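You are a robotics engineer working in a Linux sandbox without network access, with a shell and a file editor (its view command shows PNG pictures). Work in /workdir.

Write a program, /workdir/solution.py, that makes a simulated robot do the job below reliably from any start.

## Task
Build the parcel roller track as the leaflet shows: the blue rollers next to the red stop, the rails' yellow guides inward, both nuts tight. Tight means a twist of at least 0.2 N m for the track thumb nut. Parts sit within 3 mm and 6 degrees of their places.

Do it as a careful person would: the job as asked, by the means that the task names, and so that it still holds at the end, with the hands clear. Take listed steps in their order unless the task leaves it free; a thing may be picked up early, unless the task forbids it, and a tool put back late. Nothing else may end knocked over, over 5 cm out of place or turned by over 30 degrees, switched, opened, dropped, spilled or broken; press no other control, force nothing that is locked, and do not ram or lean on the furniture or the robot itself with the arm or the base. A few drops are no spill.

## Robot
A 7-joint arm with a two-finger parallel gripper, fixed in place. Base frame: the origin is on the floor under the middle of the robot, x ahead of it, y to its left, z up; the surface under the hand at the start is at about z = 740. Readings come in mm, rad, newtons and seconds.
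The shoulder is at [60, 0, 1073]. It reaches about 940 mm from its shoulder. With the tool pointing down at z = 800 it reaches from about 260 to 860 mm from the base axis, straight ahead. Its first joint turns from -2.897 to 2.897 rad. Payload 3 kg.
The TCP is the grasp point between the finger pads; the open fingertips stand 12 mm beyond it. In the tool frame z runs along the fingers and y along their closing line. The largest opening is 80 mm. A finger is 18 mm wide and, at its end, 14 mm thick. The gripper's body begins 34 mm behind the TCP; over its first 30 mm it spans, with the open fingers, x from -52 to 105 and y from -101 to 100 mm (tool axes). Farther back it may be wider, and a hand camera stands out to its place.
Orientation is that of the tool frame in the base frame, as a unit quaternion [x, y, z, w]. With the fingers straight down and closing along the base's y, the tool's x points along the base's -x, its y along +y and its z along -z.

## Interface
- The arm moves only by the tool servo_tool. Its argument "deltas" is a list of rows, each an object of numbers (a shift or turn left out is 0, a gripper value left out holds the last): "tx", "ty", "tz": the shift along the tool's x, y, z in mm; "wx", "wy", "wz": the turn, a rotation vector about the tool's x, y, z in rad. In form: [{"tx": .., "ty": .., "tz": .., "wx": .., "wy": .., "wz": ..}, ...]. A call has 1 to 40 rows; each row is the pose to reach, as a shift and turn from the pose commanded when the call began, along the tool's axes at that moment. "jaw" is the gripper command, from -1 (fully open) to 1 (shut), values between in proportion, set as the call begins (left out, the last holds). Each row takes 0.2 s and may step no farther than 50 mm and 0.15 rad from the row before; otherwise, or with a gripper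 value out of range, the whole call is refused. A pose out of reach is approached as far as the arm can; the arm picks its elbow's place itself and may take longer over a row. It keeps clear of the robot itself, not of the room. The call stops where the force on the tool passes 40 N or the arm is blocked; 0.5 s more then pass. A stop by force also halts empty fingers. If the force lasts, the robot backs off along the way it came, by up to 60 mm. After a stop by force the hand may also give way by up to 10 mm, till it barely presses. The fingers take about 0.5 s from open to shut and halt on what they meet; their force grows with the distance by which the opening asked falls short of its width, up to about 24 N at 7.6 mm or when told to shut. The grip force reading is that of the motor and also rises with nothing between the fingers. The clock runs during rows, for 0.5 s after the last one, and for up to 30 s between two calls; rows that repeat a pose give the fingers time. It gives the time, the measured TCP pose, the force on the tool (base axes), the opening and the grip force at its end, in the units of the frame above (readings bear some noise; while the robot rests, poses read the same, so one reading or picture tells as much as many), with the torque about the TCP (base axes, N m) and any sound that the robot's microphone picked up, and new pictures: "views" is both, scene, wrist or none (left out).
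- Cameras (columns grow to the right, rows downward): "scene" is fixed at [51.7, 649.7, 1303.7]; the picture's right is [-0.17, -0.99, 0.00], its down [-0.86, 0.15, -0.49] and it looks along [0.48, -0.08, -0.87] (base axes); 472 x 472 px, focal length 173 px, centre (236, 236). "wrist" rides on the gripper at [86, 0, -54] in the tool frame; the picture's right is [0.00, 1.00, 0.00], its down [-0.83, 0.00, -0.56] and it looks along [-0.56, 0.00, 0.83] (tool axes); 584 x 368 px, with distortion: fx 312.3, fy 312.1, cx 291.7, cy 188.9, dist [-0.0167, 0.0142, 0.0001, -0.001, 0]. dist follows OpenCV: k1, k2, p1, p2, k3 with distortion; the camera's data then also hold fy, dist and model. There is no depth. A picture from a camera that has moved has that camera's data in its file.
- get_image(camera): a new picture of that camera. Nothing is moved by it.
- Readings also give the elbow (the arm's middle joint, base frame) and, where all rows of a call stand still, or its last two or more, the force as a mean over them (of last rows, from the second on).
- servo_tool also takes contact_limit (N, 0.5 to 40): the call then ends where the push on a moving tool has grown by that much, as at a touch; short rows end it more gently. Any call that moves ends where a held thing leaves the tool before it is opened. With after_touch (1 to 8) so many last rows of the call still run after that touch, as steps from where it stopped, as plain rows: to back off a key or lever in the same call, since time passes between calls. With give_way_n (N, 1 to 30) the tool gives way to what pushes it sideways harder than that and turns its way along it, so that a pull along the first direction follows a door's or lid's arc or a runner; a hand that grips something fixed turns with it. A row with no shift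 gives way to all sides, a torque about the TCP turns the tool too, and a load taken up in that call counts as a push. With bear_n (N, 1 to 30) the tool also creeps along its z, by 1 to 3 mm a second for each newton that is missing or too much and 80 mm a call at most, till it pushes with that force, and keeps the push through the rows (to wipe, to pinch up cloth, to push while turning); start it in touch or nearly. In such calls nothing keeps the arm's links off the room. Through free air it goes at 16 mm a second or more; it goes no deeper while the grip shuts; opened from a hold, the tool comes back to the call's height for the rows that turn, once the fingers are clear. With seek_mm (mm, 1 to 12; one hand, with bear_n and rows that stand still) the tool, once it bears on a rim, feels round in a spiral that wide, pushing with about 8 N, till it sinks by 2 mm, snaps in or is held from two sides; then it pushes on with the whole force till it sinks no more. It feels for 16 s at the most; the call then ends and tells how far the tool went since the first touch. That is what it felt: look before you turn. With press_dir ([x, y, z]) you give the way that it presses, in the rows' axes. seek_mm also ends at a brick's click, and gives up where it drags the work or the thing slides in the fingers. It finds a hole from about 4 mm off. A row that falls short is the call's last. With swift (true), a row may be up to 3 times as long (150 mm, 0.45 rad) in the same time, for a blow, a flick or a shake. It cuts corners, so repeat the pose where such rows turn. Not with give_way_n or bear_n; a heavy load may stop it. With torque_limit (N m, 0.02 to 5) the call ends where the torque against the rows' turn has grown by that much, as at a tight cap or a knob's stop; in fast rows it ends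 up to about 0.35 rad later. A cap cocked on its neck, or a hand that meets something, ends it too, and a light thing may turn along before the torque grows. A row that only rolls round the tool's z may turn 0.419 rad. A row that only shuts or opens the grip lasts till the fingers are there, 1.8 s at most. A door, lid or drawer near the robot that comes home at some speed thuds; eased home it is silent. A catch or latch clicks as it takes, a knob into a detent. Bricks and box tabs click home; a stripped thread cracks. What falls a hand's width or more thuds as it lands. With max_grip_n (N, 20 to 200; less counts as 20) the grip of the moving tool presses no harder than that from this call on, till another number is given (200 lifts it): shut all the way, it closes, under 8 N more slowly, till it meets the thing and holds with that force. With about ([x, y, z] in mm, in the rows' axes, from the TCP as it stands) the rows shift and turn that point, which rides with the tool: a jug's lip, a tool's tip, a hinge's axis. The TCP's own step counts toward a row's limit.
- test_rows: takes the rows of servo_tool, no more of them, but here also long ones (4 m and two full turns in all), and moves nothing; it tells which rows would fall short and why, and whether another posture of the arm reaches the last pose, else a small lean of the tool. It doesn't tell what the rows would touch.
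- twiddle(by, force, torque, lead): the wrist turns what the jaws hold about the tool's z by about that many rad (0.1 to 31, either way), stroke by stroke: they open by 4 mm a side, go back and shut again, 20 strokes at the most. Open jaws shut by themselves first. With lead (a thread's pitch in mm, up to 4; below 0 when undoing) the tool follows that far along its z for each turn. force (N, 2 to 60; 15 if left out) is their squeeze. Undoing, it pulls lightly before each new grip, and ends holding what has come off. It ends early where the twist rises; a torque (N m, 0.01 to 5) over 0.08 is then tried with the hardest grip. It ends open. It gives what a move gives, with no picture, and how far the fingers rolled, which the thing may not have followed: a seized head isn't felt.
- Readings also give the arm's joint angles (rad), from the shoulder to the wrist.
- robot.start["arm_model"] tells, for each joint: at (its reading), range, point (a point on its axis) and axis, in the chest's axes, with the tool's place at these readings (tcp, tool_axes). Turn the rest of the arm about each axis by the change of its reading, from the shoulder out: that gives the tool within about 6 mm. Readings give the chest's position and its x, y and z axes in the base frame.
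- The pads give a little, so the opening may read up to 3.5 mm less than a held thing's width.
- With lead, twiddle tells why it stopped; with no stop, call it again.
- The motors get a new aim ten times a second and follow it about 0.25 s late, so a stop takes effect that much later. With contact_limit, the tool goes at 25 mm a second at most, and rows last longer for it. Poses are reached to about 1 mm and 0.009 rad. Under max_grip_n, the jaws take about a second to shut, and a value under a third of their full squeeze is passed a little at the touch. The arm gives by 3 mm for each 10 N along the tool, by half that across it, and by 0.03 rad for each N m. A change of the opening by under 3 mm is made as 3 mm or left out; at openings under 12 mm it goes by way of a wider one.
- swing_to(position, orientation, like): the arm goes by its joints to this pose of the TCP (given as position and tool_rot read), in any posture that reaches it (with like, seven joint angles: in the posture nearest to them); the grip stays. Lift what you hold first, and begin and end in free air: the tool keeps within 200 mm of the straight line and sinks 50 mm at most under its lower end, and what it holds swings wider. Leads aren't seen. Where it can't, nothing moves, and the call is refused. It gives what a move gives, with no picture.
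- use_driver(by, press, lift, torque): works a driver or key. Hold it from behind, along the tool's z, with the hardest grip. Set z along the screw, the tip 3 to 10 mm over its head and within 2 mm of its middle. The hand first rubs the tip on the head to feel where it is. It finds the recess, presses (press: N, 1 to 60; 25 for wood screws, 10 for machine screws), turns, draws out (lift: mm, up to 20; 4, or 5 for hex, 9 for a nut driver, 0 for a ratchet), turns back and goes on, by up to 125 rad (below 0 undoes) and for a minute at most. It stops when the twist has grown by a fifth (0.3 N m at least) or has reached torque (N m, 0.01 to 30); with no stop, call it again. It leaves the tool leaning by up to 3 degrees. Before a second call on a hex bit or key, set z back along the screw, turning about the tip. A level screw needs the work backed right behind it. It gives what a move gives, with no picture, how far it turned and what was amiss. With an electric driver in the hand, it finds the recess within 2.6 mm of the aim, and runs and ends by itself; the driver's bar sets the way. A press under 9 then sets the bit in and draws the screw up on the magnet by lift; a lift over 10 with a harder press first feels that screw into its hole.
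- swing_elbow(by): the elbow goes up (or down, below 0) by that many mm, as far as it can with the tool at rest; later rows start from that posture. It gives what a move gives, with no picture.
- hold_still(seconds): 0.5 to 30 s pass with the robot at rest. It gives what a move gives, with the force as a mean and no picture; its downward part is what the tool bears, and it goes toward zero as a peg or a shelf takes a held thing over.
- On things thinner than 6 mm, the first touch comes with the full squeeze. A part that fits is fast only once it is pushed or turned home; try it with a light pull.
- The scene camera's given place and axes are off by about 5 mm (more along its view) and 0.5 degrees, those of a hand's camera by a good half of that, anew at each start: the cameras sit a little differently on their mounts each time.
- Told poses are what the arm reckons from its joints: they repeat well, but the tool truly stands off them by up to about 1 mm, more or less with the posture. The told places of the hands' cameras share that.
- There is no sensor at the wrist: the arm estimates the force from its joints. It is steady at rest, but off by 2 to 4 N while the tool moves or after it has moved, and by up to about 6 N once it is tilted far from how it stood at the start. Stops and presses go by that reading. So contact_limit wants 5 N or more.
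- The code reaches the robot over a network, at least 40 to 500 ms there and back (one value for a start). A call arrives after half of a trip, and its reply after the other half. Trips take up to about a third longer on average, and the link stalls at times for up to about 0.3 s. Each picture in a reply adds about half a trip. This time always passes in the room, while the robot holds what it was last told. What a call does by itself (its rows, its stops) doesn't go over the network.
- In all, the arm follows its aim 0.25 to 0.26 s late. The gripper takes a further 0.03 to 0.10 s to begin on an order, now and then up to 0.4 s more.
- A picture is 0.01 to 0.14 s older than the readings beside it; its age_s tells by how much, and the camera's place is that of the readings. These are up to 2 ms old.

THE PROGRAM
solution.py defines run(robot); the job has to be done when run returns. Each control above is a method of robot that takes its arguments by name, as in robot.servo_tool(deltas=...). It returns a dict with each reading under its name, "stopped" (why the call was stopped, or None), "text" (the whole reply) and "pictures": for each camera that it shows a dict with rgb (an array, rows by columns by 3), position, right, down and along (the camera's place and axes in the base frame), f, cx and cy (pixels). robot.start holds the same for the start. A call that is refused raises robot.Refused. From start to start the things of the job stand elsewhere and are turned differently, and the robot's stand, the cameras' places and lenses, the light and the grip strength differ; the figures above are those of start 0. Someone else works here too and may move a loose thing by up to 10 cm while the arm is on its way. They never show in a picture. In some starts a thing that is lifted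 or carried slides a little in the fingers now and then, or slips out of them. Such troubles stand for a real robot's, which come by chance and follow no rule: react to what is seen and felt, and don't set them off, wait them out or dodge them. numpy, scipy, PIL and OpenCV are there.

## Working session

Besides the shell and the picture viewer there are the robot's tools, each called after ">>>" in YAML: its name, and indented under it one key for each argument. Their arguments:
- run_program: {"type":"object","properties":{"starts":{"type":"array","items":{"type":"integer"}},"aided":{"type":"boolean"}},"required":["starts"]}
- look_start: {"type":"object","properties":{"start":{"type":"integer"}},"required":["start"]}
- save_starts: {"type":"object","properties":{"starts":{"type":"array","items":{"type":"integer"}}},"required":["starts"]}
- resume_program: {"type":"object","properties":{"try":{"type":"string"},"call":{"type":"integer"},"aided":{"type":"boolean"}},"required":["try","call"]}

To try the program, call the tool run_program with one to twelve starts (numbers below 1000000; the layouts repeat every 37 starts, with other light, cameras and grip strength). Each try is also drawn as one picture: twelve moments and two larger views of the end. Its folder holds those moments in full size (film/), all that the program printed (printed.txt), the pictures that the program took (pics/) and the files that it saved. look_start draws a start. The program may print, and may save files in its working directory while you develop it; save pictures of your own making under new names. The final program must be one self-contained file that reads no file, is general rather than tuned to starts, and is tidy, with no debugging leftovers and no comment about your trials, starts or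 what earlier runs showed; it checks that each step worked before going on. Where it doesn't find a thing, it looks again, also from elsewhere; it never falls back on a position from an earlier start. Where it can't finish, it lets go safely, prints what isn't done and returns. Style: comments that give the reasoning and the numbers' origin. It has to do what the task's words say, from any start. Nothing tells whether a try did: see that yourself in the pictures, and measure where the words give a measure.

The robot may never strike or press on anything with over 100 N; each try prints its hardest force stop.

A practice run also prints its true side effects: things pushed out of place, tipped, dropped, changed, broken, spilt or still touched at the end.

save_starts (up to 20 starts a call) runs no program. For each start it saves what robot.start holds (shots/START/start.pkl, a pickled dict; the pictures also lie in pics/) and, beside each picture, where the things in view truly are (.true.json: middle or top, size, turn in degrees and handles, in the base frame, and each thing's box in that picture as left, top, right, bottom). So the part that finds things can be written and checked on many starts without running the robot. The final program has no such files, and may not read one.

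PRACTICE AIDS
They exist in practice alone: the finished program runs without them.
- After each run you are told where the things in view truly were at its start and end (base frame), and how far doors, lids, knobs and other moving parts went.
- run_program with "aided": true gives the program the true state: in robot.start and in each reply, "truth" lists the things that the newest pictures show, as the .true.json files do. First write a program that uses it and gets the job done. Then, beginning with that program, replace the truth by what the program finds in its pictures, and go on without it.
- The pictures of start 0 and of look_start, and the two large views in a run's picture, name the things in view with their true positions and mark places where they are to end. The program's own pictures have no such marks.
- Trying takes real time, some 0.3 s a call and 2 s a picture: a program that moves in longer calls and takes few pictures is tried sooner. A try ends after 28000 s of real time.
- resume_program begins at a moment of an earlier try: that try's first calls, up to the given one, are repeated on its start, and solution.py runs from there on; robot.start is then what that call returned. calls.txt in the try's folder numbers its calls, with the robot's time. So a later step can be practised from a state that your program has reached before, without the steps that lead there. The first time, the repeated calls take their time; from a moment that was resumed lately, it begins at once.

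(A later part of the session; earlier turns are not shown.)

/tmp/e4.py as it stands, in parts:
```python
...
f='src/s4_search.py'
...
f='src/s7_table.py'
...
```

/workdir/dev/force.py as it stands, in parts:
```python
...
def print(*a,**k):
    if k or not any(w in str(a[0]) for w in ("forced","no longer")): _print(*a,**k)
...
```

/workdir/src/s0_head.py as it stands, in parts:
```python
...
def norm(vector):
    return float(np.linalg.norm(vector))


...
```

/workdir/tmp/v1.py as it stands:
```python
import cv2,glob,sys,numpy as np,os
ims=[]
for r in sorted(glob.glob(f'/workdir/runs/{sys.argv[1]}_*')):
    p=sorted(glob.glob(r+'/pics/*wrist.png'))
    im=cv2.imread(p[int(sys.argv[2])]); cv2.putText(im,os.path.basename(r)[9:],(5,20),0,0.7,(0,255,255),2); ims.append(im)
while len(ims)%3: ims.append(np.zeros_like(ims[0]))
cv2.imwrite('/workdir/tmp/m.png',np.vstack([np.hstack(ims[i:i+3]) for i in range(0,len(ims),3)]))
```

View /workdir/tmp/m.png

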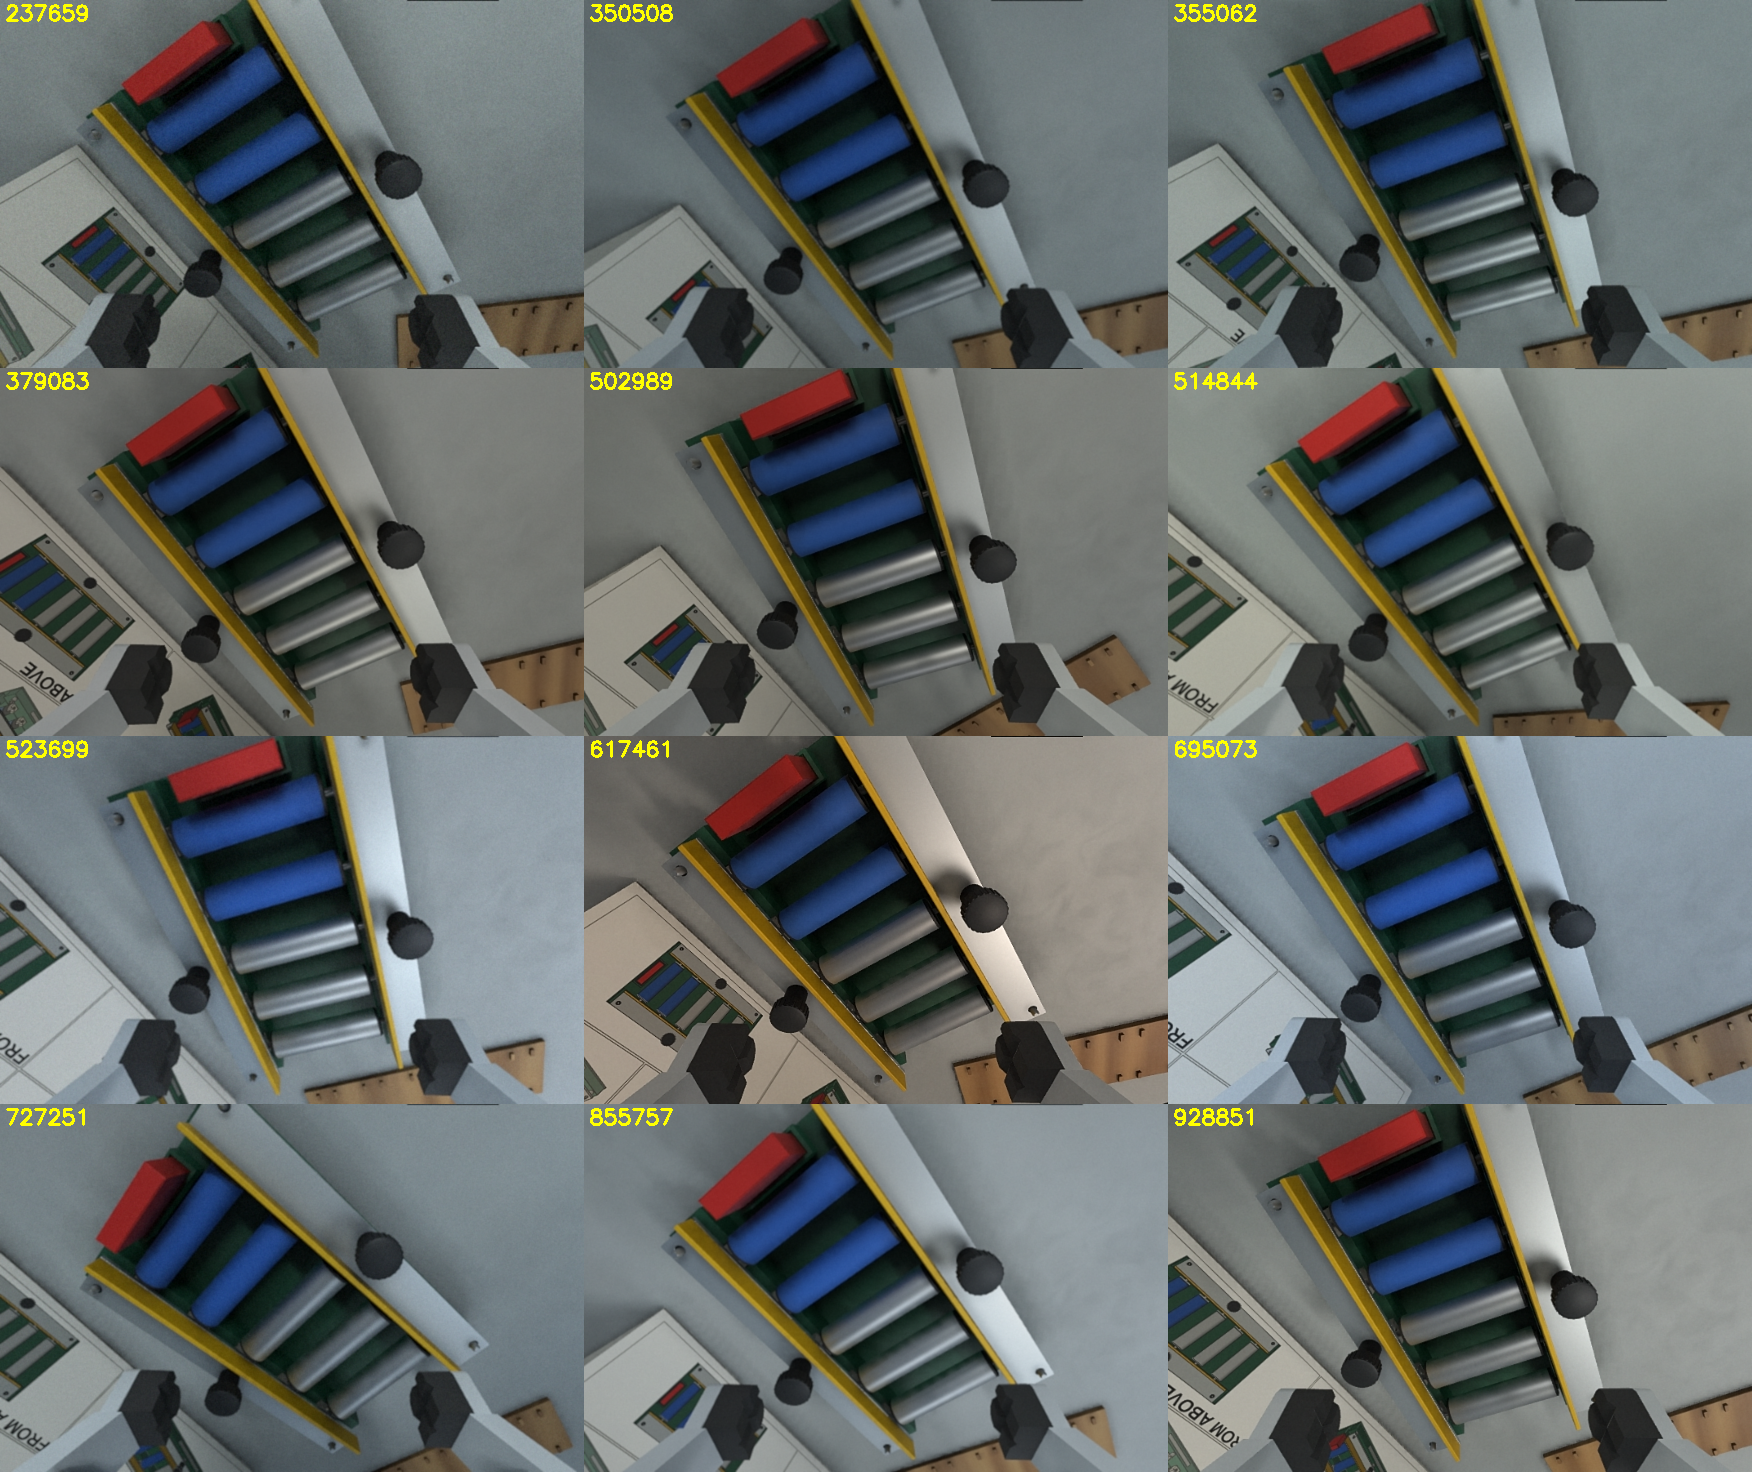

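```bash
cd /workdir; cat > tmp/v3.py <<'E'
import numpy as np
S=[[(0,0),(-50,0),(-100,0)],[(50,0),(100,0)],[(0,72),(0,-72)],[(129.5,0)],[(0,80),(0,-80)],[(x,y) for x in range(-100,101,50) for y in (-64,64)]]
def report(D):
    for s,(f,*g) in D.items():
        a=np.radians(f[2]); R=np.array([[np.cos(a),-np.sin(a)],[np.sin(a),np.cos(a)]])
        print(s,[round(float(max([np.linalg.norm(np.array(k)-(np.array(p)-f[:2])@R,axis=1).min() for p in ps],default=0)),1) for ps,k in zip(g,S)])
if __name__=='__main__': report({
355062:((372,603,-57),[(372,603),(345,644),(316,685)],[(399,561)],[(432,642),(311,562)],[],[(305,559),(439,647)],[(425,638),(398,680),(453,596),(371,721)]),
695073:((367,619,-53),[(367,620),(337,660),(306,698)],[(398,580)],[(423,663),(310,576)],[],[(303,571),(430,668)],[(448,618),(418,658),(358,738),(387,698)]),
855757:((351,572,-40),[(351,572),(313,605),(275,637)],[(389,540)],[(304,518),(398,626)],[],[(299,511),(403,633)],[(430,588),(354,653),(316,686),(392,621)]),
379083:((374,603,-47),[(373,603),(340,639),(306,676)],[(407,565),(442,530)],[(321,554),(427,652)],[(462,509)],[(315,549),(432,658)],[(455,610),(420,647),(387,683),(353,720)]),
928851:((348,604,-54),[(347,604),(318,645),(288,684)],[(377,564)],[(290,561),(406,647)],[],[(412,651),(283,556)],[(399,642),(429,602),(369,682),(340,722)]),
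617461:((337,590,-43),[(337,590),(300,624),(264,657)],[(373,556)],[(385,642),(288,537)],[],[(392,648),(282,531)],[(381,636),(344,670),(417,602),(308,705)]),
237659:((373,576,-46),[(373,576),(338,611),(304,647)],[(407,539)],[(321,526),(425,626)],[],[(315,520),(430,631)],[(349,692),(453,584),(419,620),(384,656)]),
502989:((367,593,-57),[(368,593),(340,636),(312,677)],[(394,552),(423,510)],[(428,634),(307,554)],[(439,485)],[(301,549),(434,637)],[(448,587),(421,629),(393,670),(366,712)]),
514844:((355,565,-48),[(354,565),(322,603),(289,639)],[(388,527)],[(302,517),(409,613)],[],[(415,618),(295,512)],[(337,682),(436,570),(403,607),(370,645)]),
727251:((677,177,-76),[(678,177),(665,225),(652,274)],[(689,128),(701,80)],[(607,160),(747,195)],[(709,51)],[(599,157),(755,196)],[(751,144),(739,192),(727,240),(715,290)]),
350508:((349,575,-48),[(349,575),(315,613),(282,650)],[(382,538)],[(295,527),(402,622)],[],[(409,628),(289,522)],[(430,580),(363,656),(396,618),(331,693)]),
523699:((353,605,-59),[(353,604),(327,648),(302,691)],[(379,562)],[(291,567),(414,641)],[],[(284,564),(422,646)],[(382,680),(434,595),(408,638),(356,723)])})
E
python tmp/v3.py
```

```text
355062 [2.4, 0.2, 1.9, 0.0, 0.4, 0.8]
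695073 [1.2, 1.3, 1.6, 0.0, 1.2, 1.2]
855757 [0.9, 0.3, 1.4, 0.0, 0.6, 1.0]
379083 [1.0, 1.8, 0.4, 0.8, 0.7, 0.9]
928851 [1.5, 0.6, 0.7, 0.0, 1.0, 1.4]
617461 [1.2, 0.6, 1.3, 0.0, 0.7, 0.9]
237659 [1.0, 1.3, 0.2, 0.0, 0.8, 0.9]
502989 [1.1, 1.8, 1.9, 1.6, 1.2, 1.2]
514844 [1.0, 1.0, 0.5, 0.0, 0.8, 1.4]
727251 [1.0, 0.5, 0.6, 0.8, 0.7, 1.0]
350508 [1.0, 0.5, 1.3, 0.0, 0.8, 1.6]
523699 [1.0, 0.3, 1.3, 0.0, 0.5, 0.8]
```

>>> run_program:
  starts: [548364,196723,283881,371011,315906,53534,99384,57248,562060,760523,341109,630203]

```text
start 548364: the program ran to its end; ended at 1000 s after 334 calls; force stops 0; side effects: none; picture: runs/035_start548364/film.png
truly, at the start (base frame, mm): track frame middle [346.0, 577.0, 769.0], turned -49.0 degrees; bearing block middle [359.0, 290.0, 751.0], turned -37.0 degrees; bearing block middle [402.0, 276.0, 751.0], turned -30.0 degrees; bearing block middle [436.0, 199.0, 751.0], turned -69.0 degrees; bearing block middle [360.0, 352.0, 751.0], turned -26.0 degrees; bearing block middle [417.0, 316.0, 751.0], turned -44.0 degrees; bearing block middle [367.0, 227.0, 751.0], turned -52.0 degrees; bearing block middle [424.0, 407.0, 751.0], turned -77.0 degrees; bearing block middle [559.0, 401.0, 751.0], turned -54.0 degrees; bearing block middle [490.0, 331.0, 751.0], turned -81.0 degrees; bearing block middle [540.0, 511.0, 751.0], turned -30.0 degrees; steel roller middle [39.0, 690.0, 759.0], turned 59.0 degrees; steel roller middle [68.0, 738.0, 759.0], turned 59.0 degrees; steel roller middle [125.0, 834.0, 759.0], turned 59.0 degrees; blue brake roller middle [10.0, 642.0, 759.0], turned 59.0 degrees; blue brake roller middle [96.0, 786.0, 759.0], turned 59.0 degrees
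truly, at the end (base frame, mm): track frame middle [346.0, 577.0, 769.0], turned -49.0 degrees; bearing block middle [330.0, 695.0, 771.0], turned -50.0 degrees; bearing block middle [362.0, 656.0, 771.0], turned -49.0 degrees; bearing block middle [427.0, 581.0, 771.0], turned -49.0 degrees; bearing block middle [395.0, 619.0, 771.0], turned -49.0 degrees; steel roller middle [346.0, 578.0, 777.0], turned -50.0 degrees; steel roller middle [314.0, 615.0, 777.0], turned -50.0 degrees; steel roller middle [281.0, 653.0, 777.0], turned -50.0 degrees; blue brake roller middle [379.0, 540.0, 777.0], turned -49.0 degrees; blue brake roller middle [412.0, 502.0, 777.0], turned -50.0 degrees; guide rail middle [291.0, 530.0, 793.0], turned 131.0 degrees; guide rail middle [400.0, 625.0, 793.0], turned -49.0 degrees; red end stop middle [430.0, 479.0, 777.0], turned 131.0 degrees; track thumb nut middle [407.0, 629.0, 802.0], turned -32.0 degrees; track thumb nut middle [285.0, 525.0, 802.0], turned -129.0 degrees; track leaflet middle [515.0, 761.0, 873.0], turned -43.0 degrees
steel roller at -100: the part slipped out of the fingers
The track is built and both nuts are tight.

start 196723: the program ran to its end; ended at 1225 s after 360 calls; force stops 0; side effects: none; picture: runs/035_start196723/film.png
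truly, at the start (base frame, mm): track frame middle [386.0, 591.0, 769.0], turned -46.0 degrees; bearing block middle [339.0, 337.0, 751.0], turned -45.0 degrees; bearing block middle [397.0, 260.0, 751.0], turned -64.0 degrees; bearing block middle [553.0, 284.0, 751.0], turned -39.0 degrees; bearing block middle [337.0, 290.0, 751.0], turned -25.0 degrees; bearing block middle [477.0, 375.0, 751.0], turned -37.0 degrees; bearing block middle [429.0, 237.0, 751.0], turned -36.0 degrees; bearing block middle [519.0, 382.0, 751.0], turned -51.0 degrees; bearing block middle [428.0, 348.0, 751.0], turned -51.0 degrees; bearing block middle [423.0, 294.0, 751.0], turned -41.0 degrees; bearing block middle [472.0, 424.0, 751.0], turned -25.0 degrees; steel roller middle [48.0, 722.0, 759.0], turned 21.0 degrees; steel roller middle [101.0, 742.0, 759.0], turned 21.0 degrees; steel roller middle [206.0, 781.0, 759.0], turned 21.0 degrees; blue brake roller middle [-4.0, 703.0, 759.0], turned 21.0 degrees; blue brake roller middle [153.0, 762.0, 759.0], turned 21.0 degrees
truly, at the end (base frame, mm): track frame middle [386.0, 590.0, 769.0], turned -46.0 degrees; bearing block middle [432.0, 635.0, 771.0], turned -46.0 degrees; bearing block middle [397.0, 671.0, 771.0], turned -46.0 degrees; bearing block middle [466.0, 599.0, 771.0], turned -46.0 degrees; bearing block middle [363.0, 707.0, 771.0], turned 134.0 degrees; steel roller middle [386.0, 590.0, 777.0], turned -46.0 degrees; steel roller middle [352.0, 627.0, 777.0], turned -46.0 degrees; steel roller middle [317.0, 662.0, 777.0], turned -46.0 degrees; blue brake roller middle [420.0, 555.0, 777.0], turned -46.0 degrees; blue brake roller middle [455.0, 519.0, 777.0], turned -46.0 degrees; guide rail middle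 [333.0, 541.0, 793.0], turned 134.0 degrees; guide rail middle [438.0, 641.0, 793.0], turned -46.0 degrees; track thumb nut middle [328.0, 535.0, 802.0], turned -28.0 degrees; track thumb nut middle [443.0, 646.0, 802.0], turned -69.0 degrees; track leaflet middle [579.0, 714.0, 873.0], turned -46.0 degrees; ribbed board middle [102.0, 742.0, 745.0], turned -69.0 degrees
block at 0 in the far wall: things are no longer where they were
block at 50 in the near wall: the part slipped out of the fingers
far rail: the part slipped out of the fingers
The track is built and both nuts are tight.

start 283881: the program ran to its end; ended at 985 s after 351 calls; force stops 0; side effects: none; picture: runs/035_start283881/film.png
truly, at the start (base frame, mm): track frame middle [349.0, 577.0, 769.0], turned -37.0 degrees; bearing block middle [339.0, 282.0, 751.0], turned -40.0 degrees; bearing block middle [381.0, 252.0, 751.0], turned -23.0 degrees; bearing block middle [432.0, 235.0, 751.0], turned -15.0 degrees; bearing block middle [405.0, 349.0, 751.0], turned -75.0 degrees; bearing block middle [410.0, 284.0, 751.0], turned -57.0 degrees; bearing block middle [552.0, 302.0, 751.0], turned -73.0 degrees; bearing block middle [436.0, 391.0, 751.0], turned -43.0 degrees; bearing block middle [366.0, 320.0, 751.0], turned -54.0 degrees; bearing block middle [525.0, 266.0, 751.0], turned -71.0 degrees; bearing block middle [463.0, 436.0, 751.0], turned -41.0 degrees; steel roller middle [124.0, 718.0, 759.0], turned 50.0 degrees; steel roller middle [160.0, 760.0, 759.0], turned 50.0 degrees; steel roller middle [233.0, 846.0, 759.0], turned 50.0 degrees; blue brake roller middle [88.0, 675.0, 759.0], turned 50.0 degrees; blue brake roller middle [196.0, 803.0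, 759.0], turned 50.0 degrees
truly, at the end (base frame, mm): track frame middle [349.0, 576.0, 769.0], turned -37.0 degrees; bearing block middle [388.0, 627.0, 771.0], turned -37.0 degrees; bearing block middle [428.0, 597.0, 771.0], turned -37.0 degrees; bearing block middle [347.0, 658.0, 771.0], turned -37.0 degrees; bearing block middle [307.0, 688.0, 771.0], turned -37.0 degrees; steel roller middle [349.0, 577.0, 777.0], turned -37.0 degrees; steel roller middle [309.0, 606.0, 777.0], turned -37.0 degrees; steel roller middle [269.0, 636.0, 777.0], turned 143.0 degrees; blue brake roller middle [389.0, 547.0, 777.0], turned -37.0 degrees; guide rail middle [392.0, 633.0, 793.0], turned -37.0 degrees; guide rail middle [306.0, 518.0, 793.0], turned 143.0 degrees; red end stop middle [453.0, 498.0, 777.0], turned -37.0 degrees; track thumb nut middle [301.0, 512.0, 802.0], turned -110.0 degrees; track thumb nut middle [397.0, 640.0, 802.0], turned -18.0 degrees; ribbed board middle [161.0, 762.0, 745.0], turned -40.0 degrees; track leaflet middle [578.0, 739.0, 873.0], turned -35.0 degrees
block at -50 in the near wall: things are no longer where they were
far nut: the arm fell short of a pose
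far nut: the arm fell short of a pose
The track is built and both nuts are tight.

start 371011: the program ran to its end; ended at 971 s after 317 calls; force stops 0; side effects: none; picture: runs/035_start371011/film.png
truly, at the start (base frame, mm): track frame middle [351.0, 597.0, 769.0], turned -35.0 degrees; bearing block middle [323.0, 290.0, 751.0], turned -44.0 degrees; bearing block middle [397.0, 262.0, 751.0], turned -64.0 degrees; bearing block middle [359.0, 238.0, 751.0], turned -28.0 degrees; bearing block middle [371.0, 291.0, 751.0], turned -62.0 degrees; bearing block middle [431.0, 302.0, 751.0], turned -65.0 degrees; bearing block middle [399.0, 331.0, 751.0], turned -72.0 degrees; bearing block middle [476.0, 450.0, 751.0], turned -29.0 degrees; bearing block middle [439.0, 386.0, 751.0], turned -32.0 degrees; bearing block middle [468.0, 249.0, 751.0], turned -32.0 degrees; bearing block middle [520.0, 457.0, 751.0], turned -77.0 degrees; steel roller middle [40.0, 718.0, 759.0], turned 35.0 degrees; steel roller middle [86.0, 750.0, 759.0], turned 35.0 degrees; steel roller middle [178.0, 814.0, 759.0], turned 35.0 degrees; blue brake roller middle [-6.0, 686.0, 759.0], turned 35.0 degrees; blue brake roller middle [132.0, 782.0, 759.0], turned 35.0 degrees
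truly, at the end (base frame, mm): track frame middle [351.0, 597.0, 769.0], turned -35.0 degrees; bearing block middle [428.0, 622.0, 771.0], turned -35.0 degrees; bearing block middle [306.0, 707.0, 771.0], turned 145.0 degrees; bearing block middle [387.0, 650.0, 771.0], turned -35.0 degrees; bearing block middle [346.0, 678.0, 771.0], turned -35.0 degrees; steel roller middle [351.0, 597.0, 777.0], turned -35.0 degrees; steel roller middle [310.0, 626.0, 777.0], turned -35.0 degrees; steel roller middle [269.0, 654.0, 777.0], turned -35.0 degrees; blue brake roller middle [391.0, 569.0, 777.0], turned -35.0 degrees; guide rail middle [309.0, 538.0, 793.0], turned 145.0 degrees; guide rail middle [392.0, 657.0, 793.0], turned -35.0 degrees; track thumb nut middle [396.0, 663.0, 802.0], turned -73.0 degrees; track thumb nut middle [305.0, 531.0, 802.0], turned -88.0 degrees; track leaflet middle [502.0, 807.0, 873.0], turned -45.0 degrees; ribbed board middle [87.0, 751.0, 745.0], turned -55.0 degrees
block at 0 in the far wall: things are no longer where they were
The track is built and both nuts are tight.

start 315906: the program ran to its end; ended at 905 s after 324 calls; force stops 0; side effects: none; picture: runs/035_start315906/film.png
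truly, at the start (base frame, mm): track frame middle [350.0, 570.0, 769.0], turned -43.0 degrees; bearing block middle [310.0, 284.0, 751.0], turned -42.0 degrees; bearing block middle [383.0, 243.0, 751.0], turned -43.0 degrees; bearing block middle [335.0, 368.0, 751.0], turned -68.0 degrees; bearing block middle [414.0, 321.0, 751.0], turned -24.0 degrees; bearing block middle [403.0, 211.0, 751.0], turned -54.0 degrees; bearing block middle [505.0, 432.0, 751.0], turned -35.0 degrees; bearing block middle [532.0, 394.0, 751.0], turned -53.0 degrees; bearing block middle [565.0, 427.0, 751.0], turned -65.0 degrees; bearing block middle [429.0, 370.0, 751.0], turned -38.0 degrees; steel roller middle [124.0, 719.0, 759.0], turned 40.0 degrees; steel roller middle [167.0, 755.0, 759.0], turned 40.0 degrees; steel roller middle [253.0, 827.0, 759.0], turned 40.0 degrees; blue brake roller middle [81.0, 683.0, 759.0], turned 40.0 degrees; blue brake roller middle [210.0, 791.0, 759.0], turned 40.0 degrees; guide rail middle [180.0, 449.0, 751.0], turned -52.0 degrees
truly, at the end (base frame, mm): track frame middle [350.0, 570.0, 769.0], turned -43.0 degrees; bearing block middle [321.0, 685.0, 771.0], turned -43.0 degrees; bearing block middle [358.0, 651.0, 771.0], turned -43.0 degrees; bearing block middle [430.0, 583.0, 771.0], turned -43.0 degrees; bearing block middle [394.0, 617.0, 771.0], turned -43.0 degrees; steel roller middle [350.0, 570.0, 777.0], turned -43.0 degrees; steel roller middle [314.0, 605.0, 777.0], turned -43.0 degrees; steel roller middle [277.0, 639.0, 777.0], turned -43.0 degrees; blue brake roller middle [386.0, 537.0, 777.0], turned -43.0 degrees; blue brake roller middle [423.0, 501.0, 777.0], turned -43.0 degrees; guide rail middle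 [301.0, 518.0, 793.0], turned 137.0 degrees; guide rail middle [399.0, 623.0, 793.0], turned -43.0 degrees; red end stop middle [444.0, 482.0, 777.0], turned 137.0 degrees; track thumb nut middle [295.0, 512.0, 802.0], turned -73.0 degrees; track thumb nut middle [405.0, 629.0, 802.0], turned -53.0 degrees; ribbed board middle [167.0, 755.0, 745.0], turned -50.0 degrees
The track is built and both nuts are tight.

start 53534: the program ran to its end; ended at 1047 s after 327 calls; force stops 0; side effects: none; picture: runs/035_start53534/film.png
truly, at the start (base frame, mm): track frame middle [333.0, 593.0, 769.0], turned -48.0 degrees; bearing block middle [310.0, 281.0, 751.0], turned -9.0 degrees; bearing block middle [381.0, 293.0, 751.0], turned -82.0 degrees; bearing block middle [492.0, 204.0, 751.0], turned -45.0 degrees; bearing block middle [314.0, 341.0, 751.0], turned -65.0 degrees; bearing block middle [433.0, 299.0, 751.0], turned -43.0 degrees; bearing block middle [575.0, 297.0, 751.0], turned -35.0 degrees; bearing block middle [424.0, 406.0, 751.0], turned -23.0 degrees; bearing block middle [455.0, 322.0, 751.0], turned -16.0 degrees; bearing block middle [525.0, 331.0, 751.0], turned -21.0 degrees; bearing block middle [492.0, 473.0, 751.0], turned -64.0 degrees; steel roller middle [92.0, 720.0, 759.0], turned 42.0 degrees; steel roller middle [133.0, 758.0, 759.0], turned 42.0 degrees; steel roller middle [216.0, 834.0, 759.0], turned 42.0 degrees; blue brake roller middle [50.0, 683.0, 759.0], turned 42.0 degrees; blue brake roller middle [175.0, 796.0, 759.0], turned 42.0 degrees
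truly, at the end (base frame, mm): track frame middle [333.0, 592.0, 769.0], turned -48.0 degrees; bearing block middle [380.0, 635.0, 771.0], turned -48.0 degrees; bearing block middle [314.0, 709.0, 771.0], turned 132.0 degrees; bearing block middle [347.0, 672.0, 771.0], turned -48.0 degrees; bearing block middle [414.0, 598.0, 771.0], turned -48.0 degrees; steel roller middle [333.0, 592.0, 777.0], turned -48.0 degrees; steel roller middle [300.0, 629.0, 777.0], turned -48.0 degrees; steel roller middle [267.0, 666.0, 777.0], turned -48.0 degrees; blue brake roller middle [368.0, 555.0, 777.0], turned -48.0 degrees; guide rail middle [280.0, 543.0, 793.0], turned 132.0 degrees; guide rail middle [386.0, 641.0, 793.0], turned -48.0 degrees; track thumb nut middle [392.0, 646.0, 802.0], turned -43.0 degrees; track thumb nut middle [274.0, 538.0, 802.0], turned -65.0 degrees; ribbed board middle [133.0, 758.0, 745.0], turned -48.0 degrees; track leaflet middle [526.0, 775.0, 873.0], turned -34.0 degrees
The track is built and both nuts are tight.

start 99384: the program ran to its end; ended at 1062 s after 353 calls; force stops 0; side effects: none; picture: runs/035_start99384/film.png
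truly, at the start (base frame, mm): track frame middle [384.0, 609.0, 769.0], turned -42.0 degrees; bearing block middle [366.0, 309.0, 751.0], turned -51.0 degrees; bearing block middle [307.0, 348.0, 751.0], turned -58.0 degrees; bearing block middle [544.0, 267.0, 751.0], turned -71.0 degrees; bearing block middle [360.0, 391.0, 751.0], turned -45.0 degrees; bearing block middle [401.0, 330.0, 751.0], turned -43.0 degrees; bearing block middle [425.0, 301.0, 751.0], turned -49.0 degrees; bearing block middle [519.0, 459.0, 751.0], turned -70.0 degrees; bearing block middle [432.0, 349.0, 751.0], turned -80.0 degrees; bearing block middle [560.0, 375.0, 751.0], turned -53.0 degrees; bearing block middle [517.0, 405.0, 751.0], turned -54.0 degrees; steel roller middle [33.0, 677.0, 759.0], turned 56.0 degrees; steel roller middle [64.0, 724.0, 759.0], turned 56.0 degrees; steel roller middle [127.0, 816.0, 759.0], turned 56.0 degrees; blue brake roller middle [1.0, 631.0, 759.0], turned 56.0 degrees; blue brake roller middle [96.0, 770.0, 759.0], turned 56.0 degrees
truly, at the end (base frame, mm): track frame middle [384.0, 608.0, 769.0], turned -42.0 degrees; bearing block middle [354.0, 723.0, 771.0], turned -42.0 degrees; bearing block middle [465.0, 622.0, 771.0], turned -42.0 degrees; bearing block middle [427.0, 656.0, 771.0], turned -42.0 degrees; bearing block middle [390.0, 690.0, 771.0], turned -42.0 degrees; steel roller middle [384.0, 608.0, 777.0], turned -42.0 degrees; steel roller middle [347.0, 642.0, 777.0], turned -42.0 degrees; steel roller middle [311.0, 676.0, 777.0], turned -43.0 degrees; blue brake roller middle [422.0, 575.0, 777.0], turned -42.0 degrees; guide rail middle [336.0, 556.0, 793.0], turned 138.0 degrees; guide rail middle [434.0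, 661.0, 793.0], turned -43.0 degrees; track thumb nut middle [330.0, 549.0, 802.0], turned -24.0 degrees; track thumb nut middle [438.0, 667.0, 802.0], turned -48.0 degrees; track leaflet middle [613.0, 698.0, 873.0], turned -45.0 degrees; ribbed board middle [64.0, 723.0, 745.0], turned -34.0 degrees
The track is built and both nuts are tight.

start 57248: the program ran to its end; ended at 977 s after 320 calls; force stops 0; side effects: none; picture: runs/035_start57248/film.png
truly, at the start (base frame, mm): track frame middle [355.0, 569.0, 769.0], turned -40.0 degrees; bearing block middle [315.0, 314.0, 751.0], turned -26.0 degrees; bearing block middle [506.0, 248.0, 751.0], turned -36.0 degrees; bearing block middle [554.0, 227.0, 751.0], turned -54.0 degrees; bearing block middle [399.0, 336.0, 751.0], turned -54.0 degrees; bearing block middle [410.0, 276.0, 751.0], turned -77.0 degrees; bearing block middle [532.0, 279.0, 751.0], turned -25.0 degrees; bearing block middle [285.0, 350.0, 751.0], turned -15.0 degrees; bearing block middle [550.0, 417.0, 751.0], turned -81.0 degrees; bearing block middle [439.0, 358.0, 751.0], turned -46.0 degrees; bearing block middle [460.0, 419.0, 751.0], turned -51.0 degrees; steel roller middle [61.0, 677.0, 759.0], turned 39.0 degrees; steel roller middle [104.0, 713.0, 759.0], turned 39.0 degrees; steel roller middle [191.0, 783.0, 759.0], turned 39.0 degrees; blue brake roller middle [17.0, 642.0, 759.0], turned 39.0 degrees; blue brake roller middle [148.0, 748.0, 759.0], turned 39.0 degrees
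truly, at the end (base frame, mm): track frame middle [355.0, 569.0, 769.0], turned -40.0 degrees; bearing block middle [434.0, 586.0, 771.0], turned -40.0 degrees; bearing block middle [396.0, 619.0, 771.0], turned -40.0 degrees; bearing block middle [358.0, 651.0, 771.0], turned -40.0 degrees; bearing block middle [320.0, 682.0, 771.0], turned -40.0 degrees; steel roller middle [355.0, 569.0, 777.0], turned -40.0 degrees; steel roller middle [317.0, 601.0, 777.0], turned -40.0 degrees; steel roller middle [279.0, 634.0, 777.0], turned -40.0 degrees; blue brake roller middle [393.0, 538.0, 777.0], turned -40.0 degrees; blue brake roller middle [431.0, 505.0, 777.0], turned -40.0 degrees; guide rail middle [309.0, 513.0, 793.0], turned 140.0 degrees; guide rail middle [401.0, 624.0, 793.0], turned -40.0 degrees; red end stop middle [454.0, 486.0, 777.0], turned 141.0 degrees; track thumb nut middle [406.0, 630.0, 802.0], turned -93.0 degrees; track thumb nut middle [304.0, 508.0, 802.0], turned -60.0 degrees; ribbed board middle [106.0, 714.0, 745.0], turned -51.0 degrees
The track is built and both nuts are tight.

start 562060: the program ran to its end; ended at 1216 s after 331 calls; force stops 0; side effects: none; picture: runs/035_start562060/film.png
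truly, at the start (base frame, mm): track frame middle [362.0, 591.0, 769.0], turned -44.0 degrees; bearing block middle [325.0, 279.0, 751.0], turned -17.0 degrees; bearing block middle [401.0, 251.0, 751.0], turned -37.0 degrees; bearing block middle [410.0, 350.0, 751.0], turned -39.0 degrees; bearing block middle [339.0, 325.0, 751.0], turned -43.0 degrees; bearing block middle [459.0, 238.0, 751.0], turned -31.0 degrees; bearing block middle [484.0, 379.0, 751.0], turned -70.0 degrees; bearing block middle [384.0, 303.0, 751.0], turned -56.0 degrees; bearing block middle [533.0, 416.0, 751.0], turned -13.0 degrees; bearing block middle [366.0, 422.0, 751.0], turned -47.0 degrees; steel roller middle [39.0, 724.0, 759.0], turned 36.0 degrees; steel roller middle [85.0, 757.0, 759.0], turned 36.0 degrees; steel roller middle [175.0, 823.0, 759.0], turned 36.0 degrees; blue brake roller middle [-6.0, 691.0, 759.0], turned 36.0 degrees; blue brake roller middle [130.0, 790.0, 759.0], turned 36.0 degrees; guide rail middle [178.0, 434.0, 751.0], turned -51.0 degrees
truly, at the end (base frame, mm): track frame middle [362.0, 591.0, 769.0], turned -45.0 degrees; bearing block middle [443.0, 601.0, 771.0], turned -45.0 degrees; bearing block middle [372.0, 671.0, 771.0], turned -45.0 degrees; bearing block middle [407.0, 636.0, 771.0], turned -45.0 degrees; bearing block middle [337.0, 706.0, 771.0], turned -45.0 degrees; steel roller middle [327.0, 627.0, 777.0], turned -45.0 degrees; steel roller middle [362.0, 591.0, 777.0], turned -45.0 degrees; steel roller middle [292.0, 661.0, 777.0], turned -45.0 degrees; blue brake roller middle [399.0, 556.0, 777.0], turned -45.0 degrees; guide rail middle [413.0, 642.0, 793.0], turned -45.0 degrees; guide rail middle [313.0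, 540.0, 793.0], turned 135.0 degrees; track thumb nut middle [306.0, 534.0, 802.0], turned -14.0 degrees; track thumb nut middle [419.0, 648.0, 802.0], turned -58.0 degrees; track leaflet middle [459.0, 840.0, 873.0], turned -53.0 degrees; ribbed board middle [86.0, 757.0, 745.0], turned -54.0 degrees
steel roller at 0: the part slipped out of the fingers
The track is built and both nuts are tight.

start 760523: the program ran to its end; ended at 1089 s after 335 calls; force stops 0; side effects: none; picture: runs/035_start760523/film.png
truly, at the start (base frame, mm): track frame middle [343.0, 625.0, 769.0], turned -46.0 degrees; bearing block middle [328.0, 314.0, 751.0], turned -19.0 degrees; bearing block middle [308.0, 280.0, 751.0], turned -55.0 degrees; bearing block middle [368.0, 299.0, 751.0], turned -48.0 degrees; bearing block middle [428.0, 443.0, 751.0], turned -44.0 degrees; bearing block middle [338.0, 255.0, 751.0], turned -63.0 degrees; bearing block middle [579.0, 277.0, 751.0], turned -49.0 degrees; bearing block middle [537.0, 458.0, 751.0], turned -34.0 degrees; bearing block middle [538.0, 346.0, 751.0], turned -20.0 degrees; bearing block middle [423.0, 290.0, 751.0], turned -12.0 degrees; bearing block middle [380.0, 360.0, 751.0], turned -57.0 degrees; steel roller middle [54.0, 716.0, 759.0], turned 40.0 degrees; steel roller middle [97.0, 752.0, 759.0], turned 40.0 degrees; steel roller middle [184.0, 823.0, 759.0], turned 40.0 degrees; blue brake roller middle [11.0, 680.0, 759.0], turned 40.0 degrees; blue brake roller middle [140.0, 787.0, 759.0], turned 40.0 degrees
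truly, at the end (base frame, mm): track frame middle [342.0, 623.0, 769.0], turned -46.0 degrees; bearing block middle [423.0, 631.0, 771.0], turned -46.0 degrees; bearing block middle [388.0, 667.0, 771.0], turned -46.0 degrees; bearing block middle [318.0, 739.0, 771.0], turned 134.0 degrees; bearing block middle [354.0, 703.0, 771.0], turned -46.0 degrees; steel roller middle [342.0, 623.0, 777.0], turned -46.0 degrees; steel roller middle [307.0, 659.0, 777.0], turned -46.0 degrees; steel roller middle [273.0, 694.0, 777.0], turned -46.0 degrees; blue brake roller middle [378.0, 587.0, 777.0], turned -46.0 degrees; blue brake roller middle [413.0, 552.0, 777.0], turned -46.0 degrees; guide rail middle [291.0, 572.0, 793.0], turned 134.0 degrees; guide rail middle [394.0, 673.0, 793.0], turned -46.0 degrees; red end stop middle [433.0, 530.0, 777.0], turned 134.0 degrees; track thumb nut middle [400.0, 679.0, 802.0], turned -28.0 degrees; track thumb nut middle [285.0, 567.0, 802.0], turned -33.0 degrees; ribbed board middle [96.0, 751.0, 745.0], turned -50.0 degrees
The track is built and both nuts are tight.

start 341109: the program ran to its end; ended at 956 s after 319 calls; force stops 0; side effects: none; picture: runs/035_start341109/film.png
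truly, at the start (base frame, mm): track frame middle [350.0, 607.0, 769.0], turned -38.0 degrees; bearing block middle [344.0, 312.0, 751.0], turned -20.0 degrees; bearing block middle [385.0, 276.0, 751.0], turned -67.0 degrees; bearing block middle [533.0, 232.0, 751.0], turned -30.0 degrees; bearing block middle [368.0, 356.0, 751.0], turned -39.0 degrees; bearing block middle [441.0, 301.0, 751.0], turned -39.0 degrees; bearing block middle [395.0, 326.0, 751.0], turned -43.0 degrees; bearing block middle [391.0, 392.0, 751.0], turned -63.0 degrees; bearing block middle [528.0, 411.0, 751.0], turned -38.0 degrees; bearing block middle [615.0, 346.0, 751.0], turned -32.0 degrees; bearing block middle [527.0, 496.0, 751.0], turned -40.0 degrees; steel roller middle [53.0, 636.0, 759.0], turned 52.0 degrees; steel roller middle [87.0, 681.0, 759.0], turned 52.0 degrees; steel roller middle [155.0, 769.0, 759.0], turned 52.0 degrees; blue brake roller middle [18.0, 592.0, 759.0], turned 52.0 degrees; blue brake roller middle [121.0, 725.0, 759.0], turned 52.0 degrees
truly, at the end (base frame, mm): track frame middle [350.0, 606.0, 769.0], turned -38.0 degrees; bearing block middle [310.0, 718.0, 771.0], turned -38.0 degrees; bearing block middle [350.0, 687.0, 771.0], turned -38.0 degrees; bearing block middle [428.0, 626.0, 771.0], turned -38.0 degrees; bearing block middle [389.0, 656.0, 771.0], turned -38.0 degrees; steel roller middle [350.0, 606.0, 777.0], turned -38.0 degrees; steel roller middle [311.0, 637.0, 777.0], turned -38.0 degrees; steel roller middle [271.0, 669.0, 777.0], turned -38.0 degrees; blue brake roller middle [389.0, 576.0, 777.0], turned -38.0 degrees; guide rail middle [306.0, 549.0, 793.0], turned 142.0 degrees; guide rail middle [394.0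, 662.0, 793.0], turned -38.0 degrees; track thumb nut middle [399.0, 669.0, 802.0], turned -78.0 degrees; track thumb nut middle [300.0, 543.0, 802.0], turned -86.0 degrees; ribbed board middle [87.0, 681.0, 745.0], turned -37.0 degrees; track leaflet middle [580.0, 725.0, 873.0], turned -48.0 degrees
The track is built and both nuts are tight.

start 630203: the program ran to its end; ended at 1048 s after 328 calls; force stops 0; side effects: none; picture: runs/035_start630203/film.png
truly, at the start (base frame, mm): track frame middle [337.0, 617.0, 769.0], turned -42.0 degrees; bearing block middle [565.0, 238.0, 751.0], turned -80.0 degrees; bearing block middle [426.0, 436.0, 751.0], turned -61.0 degrees; bearing block middle [470.0, 241.0, 751.0], turned -53.0 degrees; bearing block middle [410.0, 362.0, 751.0], turned -37.0 degrees; bearing block middle [450.0, 378.0, 751.0], turned -50.0 degrees; bearing block middle [448.0, 459.0, 751.0], turned -60.0 degrees; steel roller middle [59.0, 667.0, 759.0], turned 51.0 degrees; steel roller middle [94.0, 710.0, 759.0], turned 51.0 degrees; steel roller middle [165.0, 797.0, 759.0], turned 51.0 degrees; blue brake roller middle [24.0, 623.0, 759.0], turned 51.0 degrees; blue brake roller middle [130.0, 754.0, 759.0], turned 51.0 degrees; guide rail middle [193.0, 414.0, 751.0], turned -39.0 degrees; guide rail middle [266.0, 469.0, 751.0], turned -55.0 degrees; red end stop middle [529.0, 359.0, 771.0], turned 66.0 degrees; track thumb nut middle [517.0, 467.0, 756.0], turned -14.0 degrees
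truly, at the end (base frame, mm): track frame middle [336.0, 617.0, 769.0], turned -42.0 degrees; bearing block middle [379.0, 665.0, 771.0], turned -42.0 degrees; bearing block middle [417.0, 632.0, 771.0], turned -42.0 degrees; bearing block middle [342.0, 698.0, 771.0], turned -42.0 degrees; bearing block middle [305.0, 732.0, 771.0], turned -42.0 degrees; steel roller middle [336.0, 617.0, 777.0], turned -42.0 degrees; steel roller middle [262.0, 684.0, 777.0], turned -42.0 degrees; steel roller middle [299.0, 650.0, 777.0], turned -42.0 degrees; blue brake roller middle [374.0, 584.0, 777.0], turned -42.0 degrees; guide rail middle [289.0, 564.0, 793.0], turned 138.0 degrees; guide rail middle [384.0, 671.0, 793.0], turned -42.0 degrees; track thumb nut middle [283.0, 557.0, 802.0], turned -12.0 degrees; track thumb nut middle [390.0, 677.0, 802.0], turned -80.0 degrees; ribbed board middle [94.0, 710.0, 745.0], turned -39.0 degrees; track leaflet middle [579.0, 711.0, 873.0], turned -47.0 degrees
block at 50 in the near wall: the part slipped out of the fingers
steel roller at -50: the part slipped out of the fingers
red stop: the part slipped out of the fingers
The track is built and both nuts are tight.
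```

>>> run_program:
  starts: [649291]

```text
start 649291: the program ran to its end; ended at 1051 s after 339 calls; force stops 1, the hardest at 40 N; side effects: none; picture: runs/036_start649291/film.png
truly, at the start (base frame, mm): track frame middle [339.0, 615.0, 769.0], turned -47.0 degrees; bearing block middle [288.0, 324.0, 751.0], turned -50.0 degrees; bearing block middle [360.0, 214.0, 751.0], turned -40.0 degrees; bearing block middle [328.0, 290.0, 751.0], turned -72.0 degrees; bearing block middle [395.0, 342.0, 751.0], turned -51.0 degrees; bearing block middle [419.0, 273.0, 751.0], turned -45.0 degrees; bearing block middle [442.0, 238.0, 751.0], turned -42.0 degrees; bearing block middle [513.0, 456.0, 751.0], turned -14.0 degrees; bearing block middle [416.0, 394.0, 751.0], turned -47.0 degrees; bearing block middle [487.0, 352.0, 751.0], turned -78.0 degrees; bearing block middle [467.0, 386.0, 751.0], turned -34.0 degrees; steel roller middle [76.0, 691.0, 759.0], turned 58.0 degrees; steel roller middle [105.0, 738.0, 759.0], turned 58.0 degrees; steel roller middle [165.0, 833.0, 759.0], turned 58.0 degrees; blue brake roller middle [46.0, 643.0, 759.0], turned 58.0 degrees; blue brake roller middle [135.0, 786.0, 759.0], turned 58.0 degrees
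truly, at the end (base frame, mm): track frame middle [339.0, 615.0, 769.0], turned -47.0 degrees; bearing block middle [420.0, 622.0, 771.0], turned -47.0 degrees; bearing block middle [386.0, 659.0, 771.0], turned -47.0 degrees; bearing block middle [352.0, 695.0, 771.0], turned -47.0 degrees; bearing block middle [318.0, 732.0, 771.0], turned 133.0 degrees; steel roller middle [339.0, 616.0, 777.0], turned -47.0 degrees; steel roller middle [305.0, 652.0, 777.0], turned -47.0 degrees; steel roller middle [271.0, 689.0, 777.0], turned -47.0 degrees; blue brake roller middle [373.0, 578.0, 777.0], turned -47.0 degrees; blue brake roller middle [407.0, 541.0, 777.0], turned -47.0 degrees; guide rail middle [286.0, 565.0, 793.0], turned 133.0 degrees; guide rail middle [391.0, 665.0, 793.0], turned -47.0 degrees; red end stop middle [427.0, 521.0, 777.0], turned 133.0 degrees; track thumb nut middle [280.0, 561.0, 802.0], turned -25.0 degrees; track thumb nut middle [398.0, 670.0, 802.0], turned -52.0 degrees; ribbed board middle [105.0, 737.0, 745.0], turned -32.0 degrees
red stop: the part slipped out of the fingers
The track is built and both nuts are tight.
```

```bash
cd /workdir; python tmp/v1.py '03[56]' -2; python -c "
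import cv2; im=cv2.imread('tmp/m.png'); cv2.imwrite('tmp/m.png',cv2.resize(im,None,fx=0.75,fy=0.75,interpolation=cv2.INTER_AREA))"; grep -v "servo_tool$" runs/036_start649291/calls.txt | head -30
```

```text
113 270.8 s test_rows
125 292.1 s test_rows
166 377.1 s test_rows
255 573.1 s test_rows
295 711.5 s twiddle
299 775.4 s twiddle
303 824.1 s twiddle
330 939.5 s twiddle
332 1001.2 s twiddle
333 1037.0 s twiddle
```

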